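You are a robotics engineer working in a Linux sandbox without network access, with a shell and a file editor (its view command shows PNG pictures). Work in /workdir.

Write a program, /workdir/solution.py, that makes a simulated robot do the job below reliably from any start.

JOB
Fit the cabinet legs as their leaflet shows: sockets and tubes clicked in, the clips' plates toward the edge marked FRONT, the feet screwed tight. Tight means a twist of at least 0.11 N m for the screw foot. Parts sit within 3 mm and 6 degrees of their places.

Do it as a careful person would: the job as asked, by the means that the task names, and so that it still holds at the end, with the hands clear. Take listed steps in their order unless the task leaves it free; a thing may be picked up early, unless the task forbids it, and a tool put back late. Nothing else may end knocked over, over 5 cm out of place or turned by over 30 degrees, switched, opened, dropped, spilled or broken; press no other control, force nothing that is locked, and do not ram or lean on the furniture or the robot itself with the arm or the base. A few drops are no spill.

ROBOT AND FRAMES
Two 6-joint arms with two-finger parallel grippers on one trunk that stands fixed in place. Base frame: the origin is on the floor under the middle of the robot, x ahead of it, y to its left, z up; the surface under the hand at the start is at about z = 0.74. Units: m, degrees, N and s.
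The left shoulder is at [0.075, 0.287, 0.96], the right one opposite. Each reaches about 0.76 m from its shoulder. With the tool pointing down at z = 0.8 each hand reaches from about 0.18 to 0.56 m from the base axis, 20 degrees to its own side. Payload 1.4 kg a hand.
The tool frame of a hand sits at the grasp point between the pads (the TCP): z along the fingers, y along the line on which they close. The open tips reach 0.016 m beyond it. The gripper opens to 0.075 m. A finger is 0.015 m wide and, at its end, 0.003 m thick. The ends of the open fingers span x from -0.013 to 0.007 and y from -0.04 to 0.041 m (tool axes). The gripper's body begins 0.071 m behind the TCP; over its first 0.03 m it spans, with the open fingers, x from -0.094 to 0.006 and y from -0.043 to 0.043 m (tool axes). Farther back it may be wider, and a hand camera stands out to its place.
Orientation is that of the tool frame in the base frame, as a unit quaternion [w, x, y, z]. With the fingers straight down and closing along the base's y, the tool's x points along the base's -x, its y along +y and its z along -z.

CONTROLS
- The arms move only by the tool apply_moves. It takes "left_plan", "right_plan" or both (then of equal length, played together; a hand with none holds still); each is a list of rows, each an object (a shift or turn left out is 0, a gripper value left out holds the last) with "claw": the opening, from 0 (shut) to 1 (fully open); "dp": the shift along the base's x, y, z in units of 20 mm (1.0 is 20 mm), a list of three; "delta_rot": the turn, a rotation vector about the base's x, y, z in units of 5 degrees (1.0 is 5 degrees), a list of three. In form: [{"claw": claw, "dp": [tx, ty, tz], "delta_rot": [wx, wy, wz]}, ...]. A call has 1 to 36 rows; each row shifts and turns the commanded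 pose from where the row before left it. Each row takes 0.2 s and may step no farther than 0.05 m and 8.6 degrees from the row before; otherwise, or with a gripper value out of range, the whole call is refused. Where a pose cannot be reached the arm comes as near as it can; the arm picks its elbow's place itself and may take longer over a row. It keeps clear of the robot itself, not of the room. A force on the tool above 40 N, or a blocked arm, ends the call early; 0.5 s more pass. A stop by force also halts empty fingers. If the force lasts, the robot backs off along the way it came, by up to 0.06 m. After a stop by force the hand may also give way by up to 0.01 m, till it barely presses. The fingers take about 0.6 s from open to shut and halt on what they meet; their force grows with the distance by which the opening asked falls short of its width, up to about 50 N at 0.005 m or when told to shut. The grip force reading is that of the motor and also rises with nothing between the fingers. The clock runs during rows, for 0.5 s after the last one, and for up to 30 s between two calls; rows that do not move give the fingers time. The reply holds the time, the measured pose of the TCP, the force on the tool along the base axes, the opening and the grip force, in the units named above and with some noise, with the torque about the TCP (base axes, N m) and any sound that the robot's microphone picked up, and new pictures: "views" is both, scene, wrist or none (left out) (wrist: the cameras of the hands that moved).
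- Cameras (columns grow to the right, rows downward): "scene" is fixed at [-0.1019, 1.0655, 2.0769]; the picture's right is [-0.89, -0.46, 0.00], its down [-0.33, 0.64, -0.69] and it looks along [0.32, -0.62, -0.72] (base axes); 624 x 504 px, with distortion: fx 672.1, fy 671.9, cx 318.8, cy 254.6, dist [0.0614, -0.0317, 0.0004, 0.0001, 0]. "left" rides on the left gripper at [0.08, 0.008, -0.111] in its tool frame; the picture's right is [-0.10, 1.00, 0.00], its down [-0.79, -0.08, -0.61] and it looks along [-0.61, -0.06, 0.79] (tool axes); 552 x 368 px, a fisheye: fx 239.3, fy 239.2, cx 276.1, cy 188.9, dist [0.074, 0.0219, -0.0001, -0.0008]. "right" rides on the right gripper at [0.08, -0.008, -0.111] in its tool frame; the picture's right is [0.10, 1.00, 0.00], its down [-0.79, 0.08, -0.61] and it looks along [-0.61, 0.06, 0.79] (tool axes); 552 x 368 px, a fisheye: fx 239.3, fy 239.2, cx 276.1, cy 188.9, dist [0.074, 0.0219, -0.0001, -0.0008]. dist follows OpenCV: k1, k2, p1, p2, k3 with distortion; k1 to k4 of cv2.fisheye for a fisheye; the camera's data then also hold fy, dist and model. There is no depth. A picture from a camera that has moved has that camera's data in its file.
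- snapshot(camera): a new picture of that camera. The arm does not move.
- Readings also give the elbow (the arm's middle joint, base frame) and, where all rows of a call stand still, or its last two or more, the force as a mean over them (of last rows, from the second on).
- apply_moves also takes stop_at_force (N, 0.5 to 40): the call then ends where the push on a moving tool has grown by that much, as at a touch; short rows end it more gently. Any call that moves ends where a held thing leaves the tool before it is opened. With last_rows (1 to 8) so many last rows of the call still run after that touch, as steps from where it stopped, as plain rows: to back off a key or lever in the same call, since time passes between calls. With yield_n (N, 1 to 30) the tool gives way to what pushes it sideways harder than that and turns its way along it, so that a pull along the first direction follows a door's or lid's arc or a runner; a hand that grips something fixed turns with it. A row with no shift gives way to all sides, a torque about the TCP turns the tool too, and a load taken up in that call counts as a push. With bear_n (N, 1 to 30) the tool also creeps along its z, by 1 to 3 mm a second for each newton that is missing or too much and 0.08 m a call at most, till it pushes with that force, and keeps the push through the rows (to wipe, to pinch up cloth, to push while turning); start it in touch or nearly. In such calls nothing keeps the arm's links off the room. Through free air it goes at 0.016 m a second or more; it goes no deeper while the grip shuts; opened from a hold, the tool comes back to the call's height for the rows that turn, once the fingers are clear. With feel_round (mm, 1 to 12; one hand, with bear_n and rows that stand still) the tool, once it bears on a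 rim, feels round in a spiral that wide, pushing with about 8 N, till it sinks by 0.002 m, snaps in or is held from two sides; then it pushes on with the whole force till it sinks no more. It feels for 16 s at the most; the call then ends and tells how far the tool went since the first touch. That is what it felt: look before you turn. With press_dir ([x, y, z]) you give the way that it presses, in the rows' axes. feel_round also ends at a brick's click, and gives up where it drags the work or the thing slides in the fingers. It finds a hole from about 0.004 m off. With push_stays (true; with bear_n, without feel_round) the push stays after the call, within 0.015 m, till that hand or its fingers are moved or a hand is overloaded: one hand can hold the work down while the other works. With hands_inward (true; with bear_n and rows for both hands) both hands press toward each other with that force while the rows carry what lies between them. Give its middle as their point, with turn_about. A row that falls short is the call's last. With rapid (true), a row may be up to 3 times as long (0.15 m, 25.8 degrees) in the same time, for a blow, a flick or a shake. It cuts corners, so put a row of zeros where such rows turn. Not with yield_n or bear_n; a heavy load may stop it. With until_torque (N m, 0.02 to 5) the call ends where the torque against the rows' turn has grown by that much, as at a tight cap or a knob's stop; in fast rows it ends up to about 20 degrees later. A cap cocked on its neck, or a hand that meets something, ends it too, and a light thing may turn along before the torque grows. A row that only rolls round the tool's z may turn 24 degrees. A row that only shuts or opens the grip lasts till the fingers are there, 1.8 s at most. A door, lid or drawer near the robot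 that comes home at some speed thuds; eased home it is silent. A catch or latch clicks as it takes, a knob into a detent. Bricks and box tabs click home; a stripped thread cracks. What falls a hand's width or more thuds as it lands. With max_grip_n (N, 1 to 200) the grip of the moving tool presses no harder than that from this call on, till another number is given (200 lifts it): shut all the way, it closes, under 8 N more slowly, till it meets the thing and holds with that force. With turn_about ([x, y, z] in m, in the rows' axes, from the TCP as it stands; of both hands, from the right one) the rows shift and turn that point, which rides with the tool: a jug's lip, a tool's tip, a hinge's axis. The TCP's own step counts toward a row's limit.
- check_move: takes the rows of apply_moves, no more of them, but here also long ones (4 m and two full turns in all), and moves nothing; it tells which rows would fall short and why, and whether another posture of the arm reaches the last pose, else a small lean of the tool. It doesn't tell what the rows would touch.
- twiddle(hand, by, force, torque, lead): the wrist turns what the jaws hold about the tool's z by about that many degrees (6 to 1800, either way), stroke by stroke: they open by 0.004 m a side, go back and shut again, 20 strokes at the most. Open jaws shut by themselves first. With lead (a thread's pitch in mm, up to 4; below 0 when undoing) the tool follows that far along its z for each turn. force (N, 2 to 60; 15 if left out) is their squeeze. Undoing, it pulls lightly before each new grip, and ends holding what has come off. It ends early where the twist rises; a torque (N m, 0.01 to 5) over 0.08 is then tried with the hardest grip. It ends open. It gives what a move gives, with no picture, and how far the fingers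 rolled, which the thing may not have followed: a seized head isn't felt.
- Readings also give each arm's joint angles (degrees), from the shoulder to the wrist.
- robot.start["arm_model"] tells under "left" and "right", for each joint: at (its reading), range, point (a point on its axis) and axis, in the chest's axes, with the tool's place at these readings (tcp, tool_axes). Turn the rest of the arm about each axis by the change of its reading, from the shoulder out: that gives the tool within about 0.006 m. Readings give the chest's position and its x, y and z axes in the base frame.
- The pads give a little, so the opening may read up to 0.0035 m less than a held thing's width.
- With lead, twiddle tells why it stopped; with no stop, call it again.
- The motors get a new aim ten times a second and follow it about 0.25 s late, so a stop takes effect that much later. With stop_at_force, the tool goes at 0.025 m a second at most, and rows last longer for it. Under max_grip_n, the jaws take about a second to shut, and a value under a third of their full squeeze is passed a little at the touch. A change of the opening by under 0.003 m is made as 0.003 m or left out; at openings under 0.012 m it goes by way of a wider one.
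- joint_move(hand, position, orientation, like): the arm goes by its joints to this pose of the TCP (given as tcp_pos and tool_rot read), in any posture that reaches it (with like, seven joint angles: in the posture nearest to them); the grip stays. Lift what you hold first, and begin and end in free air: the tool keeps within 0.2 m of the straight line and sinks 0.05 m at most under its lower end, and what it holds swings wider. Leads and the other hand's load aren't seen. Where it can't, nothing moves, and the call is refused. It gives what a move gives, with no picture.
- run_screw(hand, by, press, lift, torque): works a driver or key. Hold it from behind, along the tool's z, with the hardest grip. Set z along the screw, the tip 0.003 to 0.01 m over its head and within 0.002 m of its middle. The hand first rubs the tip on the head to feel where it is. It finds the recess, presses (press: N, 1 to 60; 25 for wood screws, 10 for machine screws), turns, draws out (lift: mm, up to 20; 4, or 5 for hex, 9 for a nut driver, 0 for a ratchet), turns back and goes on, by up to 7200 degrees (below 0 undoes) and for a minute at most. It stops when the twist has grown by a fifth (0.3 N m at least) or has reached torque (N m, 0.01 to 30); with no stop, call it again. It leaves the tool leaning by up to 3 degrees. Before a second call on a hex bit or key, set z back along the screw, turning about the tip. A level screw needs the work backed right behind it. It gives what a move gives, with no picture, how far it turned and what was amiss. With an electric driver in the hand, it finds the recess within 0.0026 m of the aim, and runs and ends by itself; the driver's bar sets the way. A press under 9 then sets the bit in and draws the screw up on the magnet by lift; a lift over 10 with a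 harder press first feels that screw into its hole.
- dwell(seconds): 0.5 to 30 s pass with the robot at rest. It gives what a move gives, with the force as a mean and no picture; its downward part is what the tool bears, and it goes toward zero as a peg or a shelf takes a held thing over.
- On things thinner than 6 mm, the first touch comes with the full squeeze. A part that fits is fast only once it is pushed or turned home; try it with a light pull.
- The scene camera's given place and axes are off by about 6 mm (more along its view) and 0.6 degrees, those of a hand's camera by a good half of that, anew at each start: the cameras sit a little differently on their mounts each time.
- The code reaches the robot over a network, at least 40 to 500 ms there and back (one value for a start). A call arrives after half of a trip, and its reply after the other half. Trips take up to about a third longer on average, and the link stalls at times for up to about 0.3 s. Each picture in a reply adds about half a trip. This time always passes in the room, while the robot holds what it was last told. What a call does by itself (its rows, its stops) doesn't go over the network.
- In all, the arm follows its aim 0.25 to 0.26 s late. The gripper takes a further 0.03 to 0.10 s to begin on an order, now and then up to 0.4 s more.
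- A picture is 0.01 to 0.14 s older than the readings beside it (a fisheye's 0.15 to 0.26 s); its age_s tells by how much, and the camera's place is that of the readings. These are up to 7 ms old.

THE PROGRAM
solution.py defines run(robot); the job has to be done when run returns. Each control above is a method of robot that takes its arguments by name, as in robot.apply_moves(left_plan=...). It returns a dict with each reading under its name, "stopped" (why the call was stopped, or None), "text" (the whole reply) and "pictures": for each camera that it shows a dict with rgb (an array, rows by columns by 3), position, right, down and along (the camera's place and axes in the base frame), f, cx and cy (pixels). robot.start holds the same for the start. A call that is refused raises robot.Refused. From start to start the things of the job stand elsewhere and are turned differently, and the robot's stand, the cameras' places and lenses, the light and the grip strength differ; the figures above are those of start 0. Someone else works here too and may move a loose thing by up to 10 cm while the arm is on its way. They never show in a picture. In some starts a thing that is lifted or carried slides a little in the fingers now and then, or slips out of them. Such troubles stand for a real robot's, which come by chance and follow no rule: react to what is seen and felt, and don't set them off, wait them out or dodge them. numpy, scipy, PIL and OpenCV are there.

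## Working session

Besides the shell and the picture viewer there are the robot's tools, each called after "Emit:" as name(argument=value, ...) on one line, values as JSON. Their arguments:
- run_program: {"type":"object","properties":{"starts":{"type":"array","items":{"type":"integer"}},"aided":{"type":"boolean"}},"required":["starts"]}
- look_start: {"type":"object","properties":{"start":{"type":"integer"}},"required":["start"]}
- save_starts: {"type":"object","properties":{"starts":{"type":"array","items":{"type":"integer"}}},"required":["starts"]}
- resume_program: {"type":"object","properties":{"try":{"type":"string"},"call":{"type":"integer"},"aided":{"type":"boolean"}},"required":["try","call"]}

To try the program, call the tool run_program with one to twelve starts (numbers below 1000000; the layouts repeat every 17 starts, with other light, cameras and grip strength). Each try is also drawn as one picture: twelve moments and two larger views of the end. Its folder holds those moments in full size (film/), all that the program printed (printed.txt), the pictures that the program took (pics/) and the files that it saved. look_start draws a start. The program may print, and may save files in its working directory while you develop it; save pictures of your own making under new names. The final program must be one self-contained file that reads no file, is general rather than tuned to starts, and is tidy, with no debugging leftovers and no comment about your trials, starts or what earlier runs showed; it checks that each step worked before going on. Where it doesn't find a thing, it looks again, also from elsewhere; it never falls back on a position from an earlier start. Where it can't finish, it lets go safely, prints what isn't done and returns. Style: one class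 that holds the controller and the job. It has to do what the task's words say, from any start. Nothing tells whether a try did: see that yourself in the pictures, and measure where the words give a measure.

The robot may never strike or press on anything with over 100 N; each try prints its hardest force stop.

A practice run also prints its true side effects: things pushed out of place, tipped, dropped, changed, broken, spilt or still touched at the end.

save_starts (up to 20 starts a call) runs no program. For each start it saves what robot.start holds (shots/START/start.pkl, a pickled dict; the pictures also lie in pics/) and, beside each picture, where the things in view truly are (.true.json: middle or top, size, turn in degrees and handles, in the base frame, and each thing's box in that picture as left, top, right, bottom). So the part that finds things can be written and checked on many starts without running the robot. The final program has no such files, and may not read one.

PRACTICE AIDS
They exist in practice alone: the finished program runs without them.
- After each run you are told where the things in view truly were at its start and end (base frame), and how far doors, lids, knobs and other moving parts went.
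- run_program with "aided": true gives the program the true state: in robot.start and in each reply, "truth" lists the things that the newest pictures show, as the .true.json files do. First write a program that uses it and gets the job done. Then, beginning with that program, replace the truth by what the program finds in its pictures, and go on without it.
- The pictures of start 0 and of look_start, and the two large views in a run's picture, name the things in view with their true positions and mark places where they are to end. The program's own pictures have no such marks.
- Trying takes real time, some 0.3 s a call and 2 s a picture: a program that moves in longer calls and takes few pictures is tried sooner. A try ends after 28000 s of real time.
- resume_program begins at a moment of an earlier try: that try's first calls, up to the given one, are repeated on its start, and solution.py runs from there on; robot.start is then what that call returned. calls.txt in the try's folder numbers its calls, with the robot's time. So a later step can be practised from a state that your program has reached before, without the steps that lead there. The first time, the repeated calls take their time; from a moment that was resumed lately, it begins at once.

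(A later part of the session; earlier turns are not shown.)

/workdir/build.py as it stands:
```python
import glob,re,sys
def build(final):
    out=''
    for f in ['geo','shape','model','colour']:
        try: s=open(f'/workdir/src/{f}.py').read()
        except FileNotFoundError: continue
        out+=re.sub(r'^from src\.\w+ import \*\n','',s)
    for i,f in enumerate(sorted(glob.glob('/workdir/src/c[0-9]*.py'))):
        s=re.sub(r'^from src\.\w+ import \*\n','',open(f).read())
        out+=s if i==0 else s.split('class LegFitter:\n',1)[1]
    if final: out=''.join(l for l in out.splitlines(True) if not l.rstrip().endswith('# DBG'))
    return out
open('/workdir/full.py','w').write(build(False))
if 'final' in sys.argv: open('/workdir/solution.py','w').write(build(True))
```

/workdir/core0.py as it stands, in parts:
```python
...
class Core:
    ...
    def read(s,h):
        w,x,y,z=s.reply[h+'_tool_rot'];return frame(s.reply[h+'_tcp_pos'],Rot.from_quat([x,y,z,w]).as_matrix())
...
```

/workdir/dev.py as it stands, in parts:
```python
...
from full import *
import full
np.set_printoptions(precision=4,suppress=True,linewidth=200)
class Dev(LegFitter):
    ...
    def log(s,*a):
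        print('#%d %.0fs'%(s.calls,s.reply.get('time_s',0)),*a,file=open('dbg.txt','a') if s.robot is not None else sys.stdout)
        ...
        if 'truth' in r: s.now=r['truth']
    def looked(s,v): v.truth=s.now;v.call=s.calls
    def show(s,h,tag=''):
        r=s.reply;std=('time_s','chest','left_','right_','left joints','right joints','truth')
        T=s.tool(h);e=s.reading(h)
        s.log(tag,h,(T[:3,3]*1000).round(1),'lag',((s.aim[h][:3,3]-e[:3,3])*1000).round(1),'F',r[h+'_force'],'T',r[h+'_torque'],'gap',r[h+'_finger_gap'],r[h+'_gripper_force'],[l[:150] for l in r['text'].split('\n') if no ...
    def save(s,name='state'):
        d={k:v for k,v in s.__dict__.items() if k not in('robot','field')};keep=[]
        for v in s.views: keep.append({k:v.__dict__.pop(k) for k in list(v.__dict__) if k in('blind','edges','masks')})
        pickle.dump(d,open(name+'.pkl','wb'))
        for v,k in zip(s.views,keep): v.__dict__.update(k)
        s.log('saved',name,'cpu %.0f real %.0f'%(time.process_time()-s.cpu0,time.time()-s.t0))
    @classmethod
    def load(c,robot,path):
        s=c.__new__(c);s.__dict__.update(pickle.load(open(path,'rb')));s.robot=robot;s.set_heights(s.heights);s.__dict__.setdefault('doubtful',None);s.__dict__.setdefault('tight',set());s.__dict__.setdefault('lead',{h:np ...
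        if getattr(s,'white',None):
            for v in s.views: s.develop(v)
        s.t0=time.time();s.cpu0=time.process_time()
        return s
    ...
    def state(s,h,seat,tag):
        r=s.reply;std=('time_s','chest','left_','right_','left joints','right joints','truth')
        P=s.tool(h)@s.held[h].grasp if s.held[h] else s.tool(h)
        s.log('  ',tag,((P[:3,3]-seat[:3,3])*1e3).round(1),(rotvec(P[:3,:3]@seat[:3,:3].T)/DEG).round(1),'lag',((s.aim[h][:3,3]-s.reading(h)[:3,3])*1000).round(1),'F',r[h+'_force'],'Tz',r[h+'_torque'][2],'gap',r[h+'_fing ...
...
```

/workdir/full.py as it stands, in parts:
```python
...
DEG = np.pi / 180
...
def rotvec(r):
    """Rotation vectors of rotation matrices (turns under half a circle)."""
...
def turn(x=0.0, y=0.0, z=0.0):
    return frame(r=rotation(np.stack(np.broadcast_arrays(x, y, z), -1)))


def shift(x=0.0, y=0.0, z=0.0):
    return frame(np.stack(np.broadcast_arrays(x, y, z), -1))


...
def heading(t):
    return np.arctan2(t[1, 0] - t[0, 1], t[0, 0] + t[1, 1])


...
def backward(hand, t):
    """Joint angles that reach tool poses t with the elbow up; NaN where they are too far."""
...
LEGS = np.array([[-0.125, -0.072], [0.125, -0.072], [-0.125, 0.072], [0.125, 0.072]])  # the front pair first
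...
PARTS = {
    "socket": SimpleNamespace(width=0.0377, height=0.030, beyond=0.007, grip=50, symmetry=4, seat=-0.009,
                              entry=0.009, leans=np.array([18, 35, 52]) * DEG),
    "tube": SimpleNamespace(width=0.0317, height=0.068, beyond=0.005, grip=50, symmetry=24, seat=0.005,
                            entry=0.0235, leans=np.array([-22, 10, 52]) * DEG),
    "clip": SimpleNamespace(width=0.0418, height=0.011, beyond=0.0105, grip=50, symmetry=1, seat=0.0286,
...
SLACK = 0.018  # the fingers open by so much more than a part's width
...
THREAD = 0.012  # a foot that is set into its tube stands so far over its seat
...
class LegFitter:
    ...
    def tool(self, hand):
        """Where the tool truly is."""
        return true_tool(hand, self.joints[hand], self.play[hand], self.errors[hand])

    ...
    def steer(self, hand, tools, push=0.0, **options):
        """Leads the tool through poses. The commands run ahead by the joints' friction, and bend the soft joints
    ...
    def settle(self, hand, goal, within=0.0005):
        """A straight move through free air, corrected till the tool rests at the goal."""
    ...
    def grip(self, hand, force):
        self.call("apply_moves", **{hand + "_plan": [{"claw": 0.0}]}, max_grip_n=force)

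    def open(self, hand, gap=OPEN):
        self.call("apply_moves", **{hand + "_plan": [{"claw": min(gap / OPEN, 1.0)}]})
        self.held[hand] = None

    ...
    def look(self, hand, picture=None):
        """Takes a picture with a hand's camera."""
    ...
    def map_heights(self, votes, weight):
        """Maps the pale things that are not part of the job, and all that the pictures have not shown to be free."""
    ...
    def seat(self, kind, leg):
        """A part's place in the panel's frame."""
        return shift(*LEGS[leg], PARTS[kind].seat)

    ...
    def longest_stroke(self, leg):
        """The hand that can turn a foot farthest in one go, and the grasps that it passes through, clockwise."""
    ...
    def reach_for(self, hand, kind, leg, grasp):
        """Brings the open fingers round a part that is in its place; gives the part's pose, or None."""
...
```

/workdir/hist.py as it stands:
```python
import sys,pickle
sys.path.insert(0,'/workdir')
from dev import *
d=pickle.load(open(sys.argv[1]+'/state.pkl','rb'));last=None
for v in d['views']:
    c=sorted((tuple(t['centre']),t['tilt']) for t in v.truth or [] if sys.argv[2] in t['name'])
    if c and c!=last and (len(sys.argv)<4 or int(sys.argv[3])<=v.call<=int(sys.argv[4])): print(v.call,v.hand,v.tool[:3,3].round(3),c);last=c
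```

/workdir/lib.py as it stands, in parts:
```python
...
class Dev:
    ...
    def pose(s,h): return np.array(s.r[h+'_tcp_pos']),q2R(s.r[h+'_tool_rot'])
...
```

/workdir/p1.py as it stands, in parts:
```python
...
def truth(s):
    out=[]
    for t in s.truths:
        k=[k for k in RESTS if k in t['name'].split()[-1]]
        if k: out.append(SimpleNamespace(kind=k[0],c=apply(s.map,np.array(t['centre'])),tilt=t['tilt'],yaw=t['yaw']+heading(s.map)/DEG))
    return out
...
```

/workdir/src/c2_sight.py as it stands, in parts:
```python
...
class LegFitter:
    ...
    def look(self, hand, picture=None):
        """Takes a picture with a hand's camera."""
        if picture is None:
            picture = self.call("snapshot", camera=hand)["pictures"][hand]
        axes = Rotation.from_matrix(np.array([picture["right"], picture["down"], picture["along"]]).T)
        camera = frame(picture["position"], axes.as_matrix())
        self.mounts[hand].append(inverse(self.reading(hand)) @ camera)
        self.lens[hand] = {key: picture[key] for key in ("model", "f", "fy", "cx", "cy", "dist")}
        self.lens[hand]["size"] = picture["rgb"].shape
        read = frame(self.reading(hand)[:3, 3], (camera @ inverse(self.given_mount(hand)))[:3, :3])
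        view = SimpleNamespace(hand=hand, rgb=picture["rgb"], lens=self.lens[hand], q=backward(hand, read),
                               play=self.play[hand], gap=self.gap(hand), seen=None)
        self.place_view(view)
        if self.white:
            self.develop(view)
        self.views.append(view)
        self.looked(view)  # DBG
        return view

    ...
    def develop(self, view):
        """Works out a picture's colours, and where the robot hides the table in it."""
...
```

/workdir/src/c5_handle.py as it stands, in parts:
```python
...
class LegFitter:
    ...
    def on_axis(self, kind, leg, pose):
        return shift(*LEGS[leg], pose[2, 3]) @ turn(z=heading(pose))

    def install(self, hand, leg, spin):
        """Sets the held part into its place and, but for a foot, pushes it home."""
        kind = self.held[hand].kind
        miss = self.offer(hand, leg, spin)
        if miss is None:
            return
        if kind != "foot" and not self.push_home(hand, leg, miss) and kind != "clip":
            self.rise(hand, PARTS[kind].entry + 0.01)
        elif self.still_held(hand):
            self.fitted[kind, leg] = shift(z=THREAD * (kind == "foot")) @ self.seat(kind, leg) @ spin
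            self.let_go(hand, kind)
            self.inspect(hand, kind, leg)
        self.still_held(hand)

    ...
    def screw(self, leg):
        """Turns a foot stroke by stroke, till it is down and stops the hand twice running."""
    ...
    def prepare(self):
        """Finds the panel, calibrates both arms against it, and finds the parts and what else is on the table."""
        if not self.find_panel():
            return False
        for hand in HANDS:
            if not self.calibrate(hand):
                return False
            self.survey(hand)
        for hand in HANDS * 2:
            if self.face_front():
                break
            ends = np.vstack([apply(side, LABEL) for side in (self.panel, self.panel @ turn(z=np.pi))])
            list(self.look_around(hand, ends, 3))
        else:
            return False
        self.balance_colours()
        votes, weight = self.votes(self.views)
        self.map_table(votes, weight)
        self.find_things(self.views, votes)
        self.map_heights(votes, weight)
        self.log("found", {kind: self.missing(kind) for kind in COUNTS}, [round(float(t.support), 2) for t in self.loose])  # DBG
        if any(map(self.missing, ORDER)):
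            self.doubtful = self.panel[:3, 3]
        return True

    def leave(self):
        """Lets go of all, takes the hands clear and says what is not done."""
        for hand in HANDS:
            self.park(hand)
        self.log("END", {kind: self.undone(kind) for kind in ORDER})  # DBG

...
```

```bash
cd /workdir && python3 - <<'E'
import re
def sub(f,a,b,n=1):
    s=open(f).read(); assert s.count(a)>=1,(f,a); open(f,'w').write(s.replace(a,b) if n==0 else s.replace(a,b,n))
sub('src/c5_handle.py','return shift(*LEGS[leg], pose[2, 3]) @ turn(z=heading(pose))','return shift(*LEGS[leg], pose[2, 3]) @ turn(z=heading(pose) * (kind == "clip"))')
sub('src/c5_handle.py','shift(z=THREAD * (kind == "foot")) @ self.seat(kind, leg) @ spin','shift(z=THREAD * (kind == "foot")) @ self.seat(kind, leg)')
sub('src/c2_sight.py','''            self.develop(view)
        self.views.append(view)
''','''            self.develop(view)
        else:
            self.views.append(view)
''')
sub('src/c5_handle.py','''        self.map_heights(votes, weight)
''','''        self.map_heights(votes, weight)
        self.views = []
''')
sub('dev.py',"    def looked(s,v): v.truth=s.now;v.call=s.calls\n","""    def looked(s,v):
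        v.truth=s.now;v.call=s.calls
        s.__dict__.setdefault('record',[]).append(SimpleNamespace(call=s.calls,hand=v.hand,tool=v.tool,truth=s.now,q=v.q,play=v.play,gap=v.gap))
    def follow(s,h,commands,**o):
        a=(s.calls,h,s.joints[h].copy(),backward(h,s.aim[h]),backward(h,np.array(commands)),s.lead[h].copy())
        r=LegFitter.follow(s,h,commands,**o)
        s.__dict__.setdefault('moves',[]).append(a+(s.joints[h].copy(),r,[f.name for f in traceback.extract_stack()[-5:-1]]))
        return r
""")
sub('dev.py','import full\n','import full,traceback\n')
sub('dev.py',"        if getattr(s,'white',None):\n","        if getattr(s,'table',None) is not None and not views: s.views=[]\n        if getattr(s,'white',None):\n")
sub('dev.py',"def load(c,robot,path):","def load(c,robot,path,views=False):")
sub('hist.py',"d['views']","d.get('record') or d['views']")
E
cat > solution.py <<'E'
import sys,os;sys.path.insert(0,'/workdir')
from dev import *
def run(robot):
    n=os.getcwd().split('start')[-1]
    s=Dev.load(robot,'/workdir/runs/025_start%s/state.pkl'%n)
    for k in s.fitted: s.fitted[k]=s.on_axis(*k,s.fitted[k])
    try:
        s.screw([leg for k,leg in s.fitted if k=='foot'][0]);s.leave()
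    finally: s.save()
E
python3 build.py; tail -2 runs/025_start51/calls.txt | cut -c1-200
cat > mon.sh <<'E'
while true; do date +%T; top -b -n1 -o %MEM | sed -n 8,14p | awk '{print $6,$9,$11,$12}' | tr '\n' ';'; echo; sleep 30; done
E
nohup bash mon.sh > mon.log 2>&1 &
```

```text
539 980.8 s apply_moves
540 985.1 s apply_moves
```

Emit:
resume_program(try="025_start51", call=540, aided=true)

```text
start 51: the program ran to its end; ended at 1166 s after 81 calls; force stops 0; side effects: none; picture: runs/026_start51/film.png
truly, at the start (base frame, m): cabinet floor panel middle [0.422, -0.001, 0.749], turned -101.0 degrees; plinth clip middle [0.289, 0.318, 0.751], turned 157.0 degrees; plinth clip middle [0.277, 0.241, 0.751], turned -96.0 degrees; leg socket middle [0.58, 0.339, 0.759], turned -115.0 degrees; leg tube middle [0.445, 0.237, 0.782], turned -73.0 degrees; screw foot middle [0.278, -0.299, 0.759], turned -65.0 degrees; leg socket middle [0.634, -0.274, 0.759], turned -96.0 degrees; leg tube middle [0.454, 0.308, 0.782], turned -85.0 degrees; screw foot middle [0.537, -0.353, 0.759], turned 65.0 degrees; leg socket middle [0.568, 0.247, 0.759], turned -81.0 degrees; leg tube middle [0.373, 0.271, 0.782], turned -88.0 degrees; screw foot middle [0.549, -0.438, 0.759], turned -87.0 degrees; leg socket middle [0.521, -0.259, 0.759], turned 128.0 degrees; leg tube middle [0.368, 0.341, 0.782], turned -71.0 degrees; screw foot middle [0.418, -0.415, 0.759], turned 55.0 degrees; thick pine block middle [0.395, -0.28, 0.753], turned -90.0 degrees
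truly, at the end (base frame, m): cabinet floor panel middle [0.42, -0.001, 0.749], turned -100.0 degrees; plinth clip middle [0.321, -0.11, 0.797], turned -101.0 degrees; plinth clip middle [0.366, 0.136, 0.797], turned -100.0 degrees; leg socket middle [0.515, 0.109, 0.767], turned -10.0 degrees; leg tube middle [0.469, -0.138, 0.805], turned -159.0 degrees; screw foot middle [0.278, -0.299, 0.759], turned -65.0 degrees; leg socket middle [0.373, 0.135, 0.767], turned -100.0 degrees; leg tube middle [0.328, -0.111, 0.805], turned -80.0 degrees; screw foot middle [0.537, -0.353, 0.759], turned 65.0 degrees; leg socket middle [0.328, -0.111, 0.767], turned -10.0 degrees; leg tube middle [0.373, 0.135, 0.805], turned -23.0 degrees; screw foot middle [0.549, -0.438, 0.759], turned -87.0 degrees; leg socket middle [0.47, -0.137, 0.767], turned -100.0 degrees; leg tube middle [0.515, 0.109, 0.805], turned -66.0 degrees; screw foot middle [0.515, 0.109, 0.846], turned -46.0 degrees; green lever breaker middle [0.375, -0.49, 0.778], turned -93.0 degrees
```

```bash
cd /workdir; tail -8 mon.log; cat runs/026*/dbg.txt | grep -v "panel \|local " | cut -c1-260
```

```text
00:21:20
233840 19.7 0:04.35 python3.13;15184 0.0 0:00.28 python3.13;14828 0.0 1:19.15 process_a+;14096 0.0 3:34.53 python3.13;5584 0.0 0:00.00 top;4180 0.0 0:00.05 bash;4160 0.0 0:00.00 sh;
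00:21:50
233840 0.0 0:04.70 python3.13;14840 0.0 0:00.34 python3.13;14288 0.0 1:19.24 process_a+;14096 0.0 3:34.65 python3.13;5592 0.0 0:00.00 top;4180 0.0 0:00.05 bash;4160 0.0 0:00.00 sh;
00:22:21
233840 0.0 0:05.33 python3.13;14840 0.0 0:00.42 python3.13;14288 0.0 1:19.34 process_a+;14096 0.0 3:34.76 python3.13;5588 0.0 0:00.00 top;4180 0.0 0:00.05 bash;4160 0.0 0:00.00 sh;
00:22:51
14844 0.0 0:00.47 python3.13;14276 0.0 1:19.43 process_a+;14096 0.0 3:34.88 python3.13;5596 0.0 0:00.00 top;4180 0.0 0:00.05 bash;3632 0.0 0:00.00 awk;3544 0.0 0:00.55 bash;
#543 991s INSPECT foot 2 0.58 -0.2 -0.0 11.4 0.0 -0.2 -0.0
#545 995s lowered [ 0.9 -0.5 -1.1]
#545 995s stroke left 144 20
#547 1001s    TURN h 11.4 144 0.06 [-6.4, -0.1, 1.5] None
#550 1007s INSPECT foot 2 0.75 0.0 0.1 11.0 -0.1 0.0 0.0
#553 1017s    TURN h 11.0 144 0.09 [-8.9, 2.5, 4.7] None
#556 1022s INSPECT foot 2 0.76 -0.1 0.1 9.7 -0.0 -0.1 -0.0
#559 1031s    TURN h 9.7 144 0.1 [-1.5, -0.2, 2.3] None
#562 1037s INSPECT foot 2 0.77 -0.0 0.1 8.6 -0.0 -0.1 -0.0
#565 1046s    TURN h 8.6 144 0.06 [-8.8, 3.3, 1.9] None
#568 1051s INSPECT foot 2 0.77 -0.1 0.1 7.2 -0.0 -0.1 -0.0
#571 1060s    TURN h 7.2 144 0.12 [-10.2, 3.4, -0.6] None
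#574 1066s INSPECT foot 2 0.76 -0.0 0.1 6.4 -0.1 -0.0 -0.0
#577 1075s    TURN h 6.4 144 0.05 [-10.4, 3.7, 1.4] None
#580 1081s INSPECT foot 2 0.77 -0.1 0.1 5.1 -0.0 -0.0 0.0
#583 1089s    TURN h 5.1 144 0.09 [-10.0, 3.9, 0.7] None
#586 1095s INSPECT foot 2 0.78 -0.0 0.1 3.8 -0.0 -0.1 -0.0
#590 1106s    TURN h 3.8 144 0.09 [9.0, -3.8, 6.6] None
#593 1112s INSPECT foot 2 0.77 -0.1 0.2 2.8 -0.1 -0.0 -0.0
#596 1120s    TURN h 2.8 144 0.08 [-10.3, 2.7, 2.1] None
#599 1126s INSPECT foot 2 0.77 -0.1 0.1 1.2 -0.0 -0.1 -0.0
#603 1137s    TURN h 1.2 144 0.2 [-10.1, 2.8, 4.2] None
#606 1144s INSPECT foot 2 0.77 -0.1 0.2 0.2 -0.0 -0.1 -0.0
#609 1149s STOP left [516.5 109.6 866.3] lag [0. 0. 0.] F [-8.3, 4.8, -3.5] T [-0.11, -0.13, -0.26] gap 0.0466 19.5 ['stopped in row 4 (left hand): the torque grew by the amount asked; the commanded pose is now the measured one']
#609 1149s    TURN h 0.2 16 -0.26 [-8.3, 4.8, -3.5] stopped in row 4 (left hand): the torque grew by the amount asked; the commanded pose is n
#612 1152s INSPECT foot 2 0.78 -0.1 0.1 0.1 -0.0 -0.1 -0.0
#615 1156s STOP left [515.7 109.2 865.6] lag [0. 0. 0.] F [-10.9, 5.6, 0.3] T [-0.04, -0.07, -0.05] gap 0.0468 23.0 ['stopped in row 3 (left hand): the torque grew by the amount asked; the commanded pose is now the measured one']
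#615 1156s    TURN h 0.1 0 -0.05 [-10.9, 5.6, 0.3] stopped in row 3 (left hand): the torque grew by the amount asked; the commanded pose is n
#618 1159s INSPECT foot 2 0.78 -0.2 0.2 0.1 -0.1 -0.1 -0.0
#621 1166s END {'socket': [], 'tube': [], 'clip': [], 'foot': [3, 0, 1]}
#621 1166s saved state cpu 4 real 180
```

```bash
cd /workdir && cat > d2.py <<'E'
import sys,pickle
from dev import *
d=pickle.load(open(sys.argv[1]+'/state.pkl','rb'))
print(d['record'][-1].truth[0])
for v in d['record']:
    t=v.truth or []
    print(v.call,[(x['name'].split()[-1],x['centre'],x.get('turn',x.get('yaw'))) for x in t if 'panel' in x['name'] or ('foot' in x['name'] and x['centre'][2]>.8) or ('tube' in x['name'] and x['centre'][0]>.5)])
for m in d['moves'][-14:]:
    print(m[0],m[-1],'from',(m[2]/DEG).round(1),'cmd',(m[4][:5,5]/DEG).round(1),'end',(m[6]/DEG).round(1))
E
python3 d2.py runs/026_start51
```

```text
{'name': 'cabinet floor panel', 'centre': [0.42, -0.001, 0.749], 'size': [0.34, 0.238, 0.018], 'yaw': -100.0, 'tilt': 0, 'foot_top_z': [0.74, 0.758]}
543 [('panel', [0.42, -0.001, 0.749], -100.0), ('tube', [0.515, 0.108, 0.805], -66.0), ('foot', [0.515, 0.108, 0.858], -31.0)]
550 [('panel', [0.42, -0.001, 0.749], -100.0), ('tube', [0.515, 0.109, 0.805], -66.0), ('foot', [0.515, 0.109, 0.857], -175.0)]
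556 [('panel', [0.42, -0.001, 0.749], -100.0), ('tube', [0.515, 0.109, 0.805], -66.0), ('foot', [0.515, 0.109, 0.856], 40.0)]
562 [('panel', [0.42, -0.001, 0.749], -100.0), ('tube', [0.515, 0.109, 0.805], -66.0), ('foot', [0.515, 0.109, 0.855], -104.0)]
568 [('panel', [0.42, -0.001, 0.749], -100.0), ('tube', [0.515, 0.109, 0.805], -66.0), ('foot', [0.515, 0.109, 0.854], 112.0)]
574 [('panel', [0.42, -0.001, 0.749], -100.0), ('tube', [0.515, 0.109, 0.805], -66.0), ('foot', [0.515, 0.109, 0.853], -33.0)]
580 [('panel', [0.42, -0.001, 0.749], -100.0), ('tube', [0.515, 0.109, 0.805], -66.0), ('foot', [0.515, 0.109, 0.851], -177.0)]
586 [('panel', [0.42, -0.001, 0.749], -100.0), ('tube', [0.515, 0.109, 0.805], -66.0), ('foot', [0.515, 0.109, 0.85], 39.0)]
593 [('panel', [0.42, -0.001, 0.749], -100.0), ('tube', [0.515, 0.109, 0.805], -66.0), ('foot', [0.515, 0.109, 0.849], -105.0)]
599 [('panel', [0.42, -0.001, 0.749], -100.0), ('tube', [0.515, 0.109, 0.805], -66.0), ('foot', [0.515, 0.109, 0.848], 111.0)]
606 [('panel', [0.42, -0.001, 0.749], -100.0), ('tube', [0.515, 0.109, 0.805], -66.0), ('foot', [0.515, 0.109, 0.847], -33.0)]
612 [('panel', [0.42, -0.001, 0.749], -100.0), ('tube', [0.515, 0.109, 0.805], -66.0), ('foot', [0.515, 0.109, 0.846], -45.0)]
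618 [('panel', [0.42, -0.001, 0.749], -100.0), ('tube', [0.515, 0.109, 0.805], -66.0), ('foot', [0.515, 0.109, 0.846], -46.0)]
595 ['<module>', 'run', 'screw', 'steer'] from [-24.8  54.   49.4  72.4  69.7 -78.4] cmd [-68.9 -60.5 -52.2 -43.9 -35.8] end [-21.   52.9  52.   69.2 108.1  67.9]
597 ['<module>', 'run', 'screw', 'steer'] from [-21.   52.9  52.4  69.2 108.2  67.9] cmd [68.9 59.1 50.7 42.5 34.3] end [-24.6  54.1  49.5  72.   70.2 -77.9]
599 ['screw', 'settle', 'glide', 'steer'] from [-24.6  54.1  49.5  72.   70.2 -77.9] cmd [-78.9 -78.9 -78.9] end [-24.9  53.9  50.3  72.   69.9 -78.3]
600 ['screw', 'settle', 'glide', 'steer'] from [-24.9  53.9  50.3  72.   69.9 -78.3] cmd [-78.9 -78.9 -78.9] end [-24.9  53.8  49.7  71.9  69.9 -78.4]
602 ['<module>', 'run', 'screw', 'steer'] from [-24.9  53.9  49.4  72.4  69.7 -78.4] cmd [-69.1 -60.7 -52.3 -44.1 -36. ] end [-20.8  53.2  51.3  69.7 108.4  67.6]
604 ['<module>', 'run', 'screw', 'steer'] from [-20.8  53.2  51.1  69.8 108.5  67.3] cmd [68.5 58.8 50.4 42.1 33.9] end [-24.7  53.8  50.6  71.1  70.2 -77.9]
606 ['screw', 'settle', 'glide', 'steer'] from [-24.7  53.8  50.6  71.1  70.2 -77.9] cmd [-78.8 -78.8 -78.8] end [-25.1  54.1  50.   71.6  69.6 -78.5]
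608 ['<module>', 'run', 'screw', 'steer'] from [-25.   54.2  49.8  71.8  69.6 -78.3] cmd [-68.8 -60.4 -52.1 -43.8 -35.7] end [-24.7  50.5  56.9  63.2  71.7 -62.1]
610 ['<module>', 'run', 'screw', 'steer'] from [-24.7  50.4  56.8  63.4  71.7 -63.5] cmd [-60.5 -70.3 -78.8 -78.8 -78.8] end [-24.8  54.2  49.4  73.1  69.9 -79.9]
612 ['screw', 'settle', 'glide', 'steer'] from [-24.8  54.2  49.4  73.1  69.9 -79.9] cmd [-77.5 -77.5 -77.5] end [-25.   54.2  50.   72.3  69.9 -79.2]
614 ['<module>', 'run', 'screw', 'steer'] from [-25.1  53.9  50.3  71.8  69.5 -79.2] cmd [-68.7 -60.3 -51.9 -43.7 -35.6] end [-24.9  53.3  51.6  70.3  69.8 -77.3]
616 ['<module>', 'run', 'screw', 'steer'] from [-24.9  53.3  51.7  70.2  69.8 -77.3] cmd [-78.5 -78.5 -78.5] end [-24.8  53.8  50.2  72.2  70.  -78.4]
619 ['let_go', 'rise', 'glide', 'steer'] from [-24.8  53.8  50.2  72.2  70.  -78.4] cmd [-78.6 -78.5 -78.4 -78.4 -78.4] end [-24.8  54.9  40.   81.6  70.  -78.5]
620 ['leave', 'park', 'swing', 'steer'] from [-24.8  54.9  40.   81.6  70.  -78.5] cmd [-75.5 -70.9 -66.3 -61.8 -57.2] end [ 31.5  -5.7 105.3  75.6  89.1  -3.1]
```

```bash
cd /workdir && tail -1 runs/026_start51/calls.txt; cat > solution.py <<'E'
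import sys,os;sys.path.insert(0,'/workdir')
from dev import *
def run(robot):
    s=Dev.load(robot,'/workdir/runs/026_start51/state.pkl')
    leg=2
    def tr():
        s.look(hand)
        return [(x['name'].split()[-1],x['centre'][2],x['yaw']) for x in s.now if 'panel' in x['name'] or ('foot' in x['name'] and x['centre'][2]>.8)]
    try:
        hand,g=s.longest_stroke(leg)
        foot=s.reach_for(hand,'foot',leg,g[4])
        s.grip(hand,14)
        for a in [1,2,3,4,6,8,10,12,16,20,24,22,20,18,16,14,12,10,8,6,4,2,0,-10]:
            s.steer(hand,(foot@turn(z=-a*DEG)@g[4])[None],2)
            s.log(a,(rotvec(s.tool(hand)[:3,:3]@(foot@g[4])[:3,:3].T)/DEG).round(1),s.reply[hand+'_torque'],s.reply[hand+'_force'],((backward(hand,s.aim[hand])-s.joints[hand])/DEG).round(2),tr())
        for rep in range(3):
            st=s.steer(hand,foot@g[4:],2,until_torque=0.2)
            s.log('stop',(rotvec(s.tool(hand)[:3,:3]@(foot@g[4])[:3,:3].T)/DEG).round(1),s.reply[hand+'_torque'],s.reply[hand+'_force'],tr())
            s.open(hand,PARTS['foot'].width+SLACK);s.log(tr())
            s.settle(hand,foot@g[4],0.0015);s.grip(hand,14)
        s.steer(hand,foot@g[4:8],2)
        s.log('blind',(rotvec(s.tool(hand)[:3,:3]@(foot@g[4])[:3,:3].T)/DEG).round(1),s.reply[hand+'_torque'],s.reply[hand+'_force'],tr())
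        s.open(hand,PARTS['foot'].width+SLACK);s.log(tr())
    finally: s.save()
E
```

```text
621 1165.9 s apply_moves
```

Emit:
resume_program(try="026_start51", call=621, aided=true)

```text
start 51: the program ran to its end; ended at 1243 s after 79 calls; force stops 0; side effects: none; picture: runs/027_start51/film.png
truly, at the start (base frame, m): cabinet floor panel middle [0.422, -0.001, 0.749], turned -101.0 degrees; plinth clip middle [0.289, 0.318, 0.751], turned 157.0 degrees; plinth clip middle [0.277, 0.241, 0.751], turned -96.0 degrees; leg socket middle [0.58, 0.339, 0.759], turned -115.0 degrees; leg tube middle [0.445, 0.237, 0.782], turned -73.0 degrees; screw foot middle [0.278, -0.299, 0.759], turned -65.0 degrees; leg socket middle [0.634, -0.274, 0.759], turned -96.0 degrees; leg tube middle [0.454, 0.308, 0.782], turned -85.0 degrees; screw foot middle [0.537, -0.353, 0.759], turned 65.0 degrees; leg socket middle [0.568, 0.247, 0.759], turned -81.0 degrees; leg tube middle [0.373, 0.271, 0.782], turned -88.0 degrees; screw foot middle [0.549, -0.438, 0.759], turned -87.0 degrees; leg socket middle [0.521, -0.259, 0.759], turned 128.0 degrees; leg tube middle [0.368, 0.341, 0.782], turned -71.0 degrees; screw foot middle [0.418, -0.415, 0.759], turned 55.0 degrees; thick pine block middle [0.395, -0.28, 0.753], turned -90.0 degrees
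truly, at the end (base frame, m): cabinet floor panel middle [0.42, -0.001, 0.749], turned -100.0 degrees; plinth clip middle [0.321, -0.11, 0.797], turned -101.0 degrees; plinth clip middle [0.365, 0.136, 0.797], turned -100.0 degrees; leg socket middle [0.515, 0.109, 0.767], turned -10.0 degrees; leg tube middle [0.469, -0.137, 0.805], turned -159.0 degrees; screw foot middle [0.278, -0.299, 0.759], turned -65.0 degrees; leg socket middle [0.373, 0.135, 0.767], turned -100.0 degrees; leg tube middle [0.328, -0.111, 0.805], turned -80.0 degrees; screw foot middle [0.537, -0.353, 0.759], turned 65.0 degrees; leg socket middle [0.328, -0.111, 0.767], turned -10.0 degrees; leg tube middle [0.373, 0.135, 0.805], turned -23.0 degrees; screw foot middle [0.549, -0.438, 0.759], turned -87.0 degrees; leg socket middle [0.47, -0.137, 0.767], turned -100.0 degrees; leg tube middle [0.515, 0.11, 0.805], turned -66.0 degrees; screw foot middle [0.515, 0.111, 0.847], turned -46.0 degrees; cabinet leg leaflet middle [0.752, 0.06, 0.873], turned -92.0 degrees
```

```bash
cd /workdir; cat runs/027*/dbg.txt | grep -v "panel 0\|local " | cut -c1-260
```

```text
#624 1171s INSPECT foot 2 0.65 -0.1 0.0 -0.2 0.0 -0.2 -0.0
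#626 1175s lowered [0.9 0.  0.8]
#629 1178s 1 [-0.  -0.4 -0.1] [0.08, 0.0, 0.19] [9.2, -5.3, 0.1] [-0.02  0.04 -0.37  1.39  0.81  1.36] [('panel', 0.749, -100.0), ('foot', 0.846, -46.0)]
#631 1179s 2 [-0.3 -0.2 -0.7] [0.03, -0.01, 0.27] [-1.3, -0.1, -3.3] [ 0.11 -0.35  0.36  0.65  0.78  2.  ] [('panel', 0.749, -100.0), ('foot', 0.846, -46.0)]
#633 1181s 3 [-0.3  0.2 -1.6] [0.01, -0.06, 0.24] [-6.4, 1.7, -1.8] [ 0.1  -0.24  0.6  -0.45  0.67  2.13] [('panel', 0.749, -100.0), ('foot', 0.846, -46.0)]
#635 1182s 4 [-0.4 -0.  -3.1] [0.09, 0.04, 0.26] [8.5, -4.7, 4.2] [ 0.07 -0.01 -0.01  0.01  0.57  1.66] [('panel', 0.749, -100.0), ('foot', 0.846, -46.0)]
#637 1183s 6 [-0.2  0.  -5. ] [0.14, 0.07, 0.19] [8.3, -3.7, 1.8] [ 0.14 -0.15  0.21 -0.23  0.77  1.71] [('panel', 0.749, -100.0), ('foot', 0.846, -46.0)]
#639 1185s 8 [-0.3  0.1 -7.4] [-0.03, -0.14, 0.18] [-9.5, 3.7, -4.0] [ 0.02 -0.34  0.51 -0.19  0.48  1.28] [('panel', 0.749, -100.0), ('foot', 0.846, -46.0)]
#641 1186s 10 [-0.6  0.  -8.2] [0.1, 0.09, 0.36] [7.9, -4.3, 1.2] [ 0.03 -0.32  0.52 -0.35  0.67  2.56] [('panel', 0.749, -100.0), ('foot', 0.846, -46.0)]
#643 1187s 12 [-0.5  0.  -9.7] [0.02, 0.1, 0.47] [8.4, -5.1, 1.5] [ 0.09 -0.55  0.95 -0.67  0.85  3.07] [('panel', 0.749, -100.0), ('foot', 0.846, -46.0)]
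#645 1189s 16 [ -0.7  -0.5 -13.1] [0.06, 0.07, 0.57] [2.7, -2.1, -0.2] [ 0.12 -0.05 -0.1   0.49  1.02  3.63] [('panel', 0.749, -100.0), ('foot', 0.846, -46.0)]
#647 1190s 20 [ -0.8  -0.6 -17.3] [0.11, 0.08, 0.54] [9.8, -5.3, 0.4] [ 0.12  0.06 -0.34  0.8   0.94  3.43] [('panel', 0.749, -100.0), ('foot', 0.846, -46.0)]
#649 1191s 24 [ -0.7  -0.3 -21.3] [0.01, -0.08, 0.48] [7.9, -4.6, 0.0] [ 0.13 -0.28  0.15  0.99  0.95  3.51] [('panel', 0.749, -100.0), ('foot', 0.846, -46.0)]
#651 1193s 22 [ -0.6  -0.1 -21.2] [-0.13, -0.1, 0.19] [-8.8, 4.0, -6.8] [ 0.18 -0.07 -0.15  1.34 -0.47  1.62] [('panel', 0.749, -100.0), ('foot', 0.847, -46.0)]
#653 1194s 20 [ -0.3   0.1 -20.8] [-0.22, -0.1, -0.26] [-8.4, 4.8, 0.6] [ 0.02  0.07  0.31  1.06 -1.01 -1.01] [('panel', 0.749, -100.0), ('foot', 0.847, -46.0)]
#655 1195s 18 [ -0.4  -0.  -18.8] [-0.09, 0.11, -0.28] [9.9, -4.1, 0.5] [ 0.11 -0.02 -0.17  1.46 -1.03 -1.27] [('panel', 0.749, -100.0), ('foot', 0.847, -44.0)]
#657 1196s 16 [ -0.3  -0.1 -16.7] [-0.17, -0.03, -0.29] [-7.2, 4.2, -0.6] [ 0.06  0.28 -0.11  1.41 -0.88 -1.07] [('panel', 0.749, -100.0), ('foot', 0.847, -42.0)]
#659 1198s 14 [ -0.4  -0.1 -15. ] [-0.1, 0.02, -0.31] [-7.2, 2.8, 0.4] [ 0.05  0.58 -0.6   1.81 -1.05 -1.36] [('panel', 0.749, -100.0), ('foot', 0.847, -40.0)]
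#661 1199s 12 [ -0.4  -0.1 -12.6] [-0.08, -0.07, -0.27] [-7.8, 3.2, 1.0] [ 0.09  0.58 -0.58  1.74 -0.93 -1.07] [('panel', 0.749, -100.0), ('foot', 0.847, -38.0)]
#663 1200s 10 [ -0.3  -0.1 -10.3] [-0.13, -0.14, -0.23] [-9.3, 3.9, -0.4] [ 0.16  0.53 -0.47  1.61 -0.79 -0.93] [('panel', 0.749, -100.0), ('foot', 0.847, -35.0)]
#665 1202s 8 [-0.4 -0.2 -8.5] [-0.16, -0.11, -0.2] [-9.1, 4.3, 0.5] [ 0.04  0.53 -0.51  1.73 -0.85 -0.96] [('panel', 0.749, -100.0), ('foot', 0.847, -33.0)]
#667 1203s 6 [-0.4  0.1 -6.1] [-0.17, -0.14, -0.19] [-7.5, 4.0, -0.2] [ 0.11  0.25  0.05  1.18 -0.83 -0.65] [('panel', 0.749, -100.0), ('foot', 0.847, -31.0)]
#669 1204s 4 [-0.1  0.1 -4.4] [-0.21, -0.11, -0.14] [-8.1, 4.5, -0.5] [ 0.09  0.05  0.4   0.94 -0.63 -0.87] [('panel', 0.749, -100.0), ('foot', 0.847, -29.0)]
#671 1206s 2 [-0.4  0.1 -2.3] [-0.08, -0.1, -0.18] [-7.6, 4.4, -3.5] [ 0.02 -0.3   0.34  0.92 -0.88 -0.72] [('panel', 0.749, -100.0), ('foot', 0.847, -27.0)]
#673 1207s 0 [-0.2  0.3 -0. ] [-0.13, -0.12, -0.14] [-5.1, 2.7, 0.2] [ 0.12 -0.32  0.88  0.46 -0.79 -0.56] [('panel', 0.749, -100.0), ('foot', 0.847, -25.0)]
#675 1208s -10 [-0.3  0.2 10.4] [-0.15, -0.03, -0.11] [-9.1, 3.7, 0.9] [ 0.02  0.02  0.46  0.69 -0.73 -0.29] [('panel', 0.749, -100.0), ('foot', 0.847, -15.0)]
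#676 1211s STOP left [515.5 112.9 865. ] lag [0. 0. 0.] F [-3.4, 0.5, -0.6] T [0.03, -0.04, -0.13] gap 0.047 16.1 ['stopped in row 6 (left hand): the torque grew by the amount asked; the commanded pose is now the measured one']
#677 1211s stop [ -0.2  -0.2 -22.3] [0.03, -0.04, -0.13] [-3.4, 0.5, -0.6] [('panel', 0.749, -100.0), ('foot', 0.846, -46.0)]
#679 1212s [('panel', 0.749, -100.0), ('foot', 0.846, -46.0)]
#682 1218s STOP left [516.4 112.7 866.3] lag [0. 0. 0.] F [-9.0, 5.0, -3.5] T [0.08, -0.04, -0.28] gap 0.0468 12.5 ['stopped in row 4 (left hand): the torque grew by the amount asked; the commanded pose is now the measured one']
#683 1218s stop [-0.3 -0.2 -2.6] [0.08, -0.04, -0.28] [-9.0, 5.0, -3.5] [('panel', 0.749, -100.0), ('foot', 0.847, -43.0)]
#685 1219s [('panel', 0.749, -100.0), ('foot', 0.847, -42.0)]
#691 1229s stop [  -0.4    0.6 -109.4] [0.03, 0.0, 0.32] [-9.9, 2.6, -1.9] [('panel', 0.749, -100.0), ('foot', 0.847, -46.0)]
#693 1230s [('panel', 0.749, -100.0), ('foot', 0.847, -46.0)]
#698 1241s blind [ -0.4  -0.6 -21.1] [0.05, 0.01, 0.39] [2.5, -1.8, -0.2] [('panel', 0.749, -100.0), ('foot', 0.847, -46.0)]
#700 1242s [('panel', 0.749, -100.0), ('foot', 0.847, -46.0)]
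#700 1242s saved state cpu 2 real 110
```

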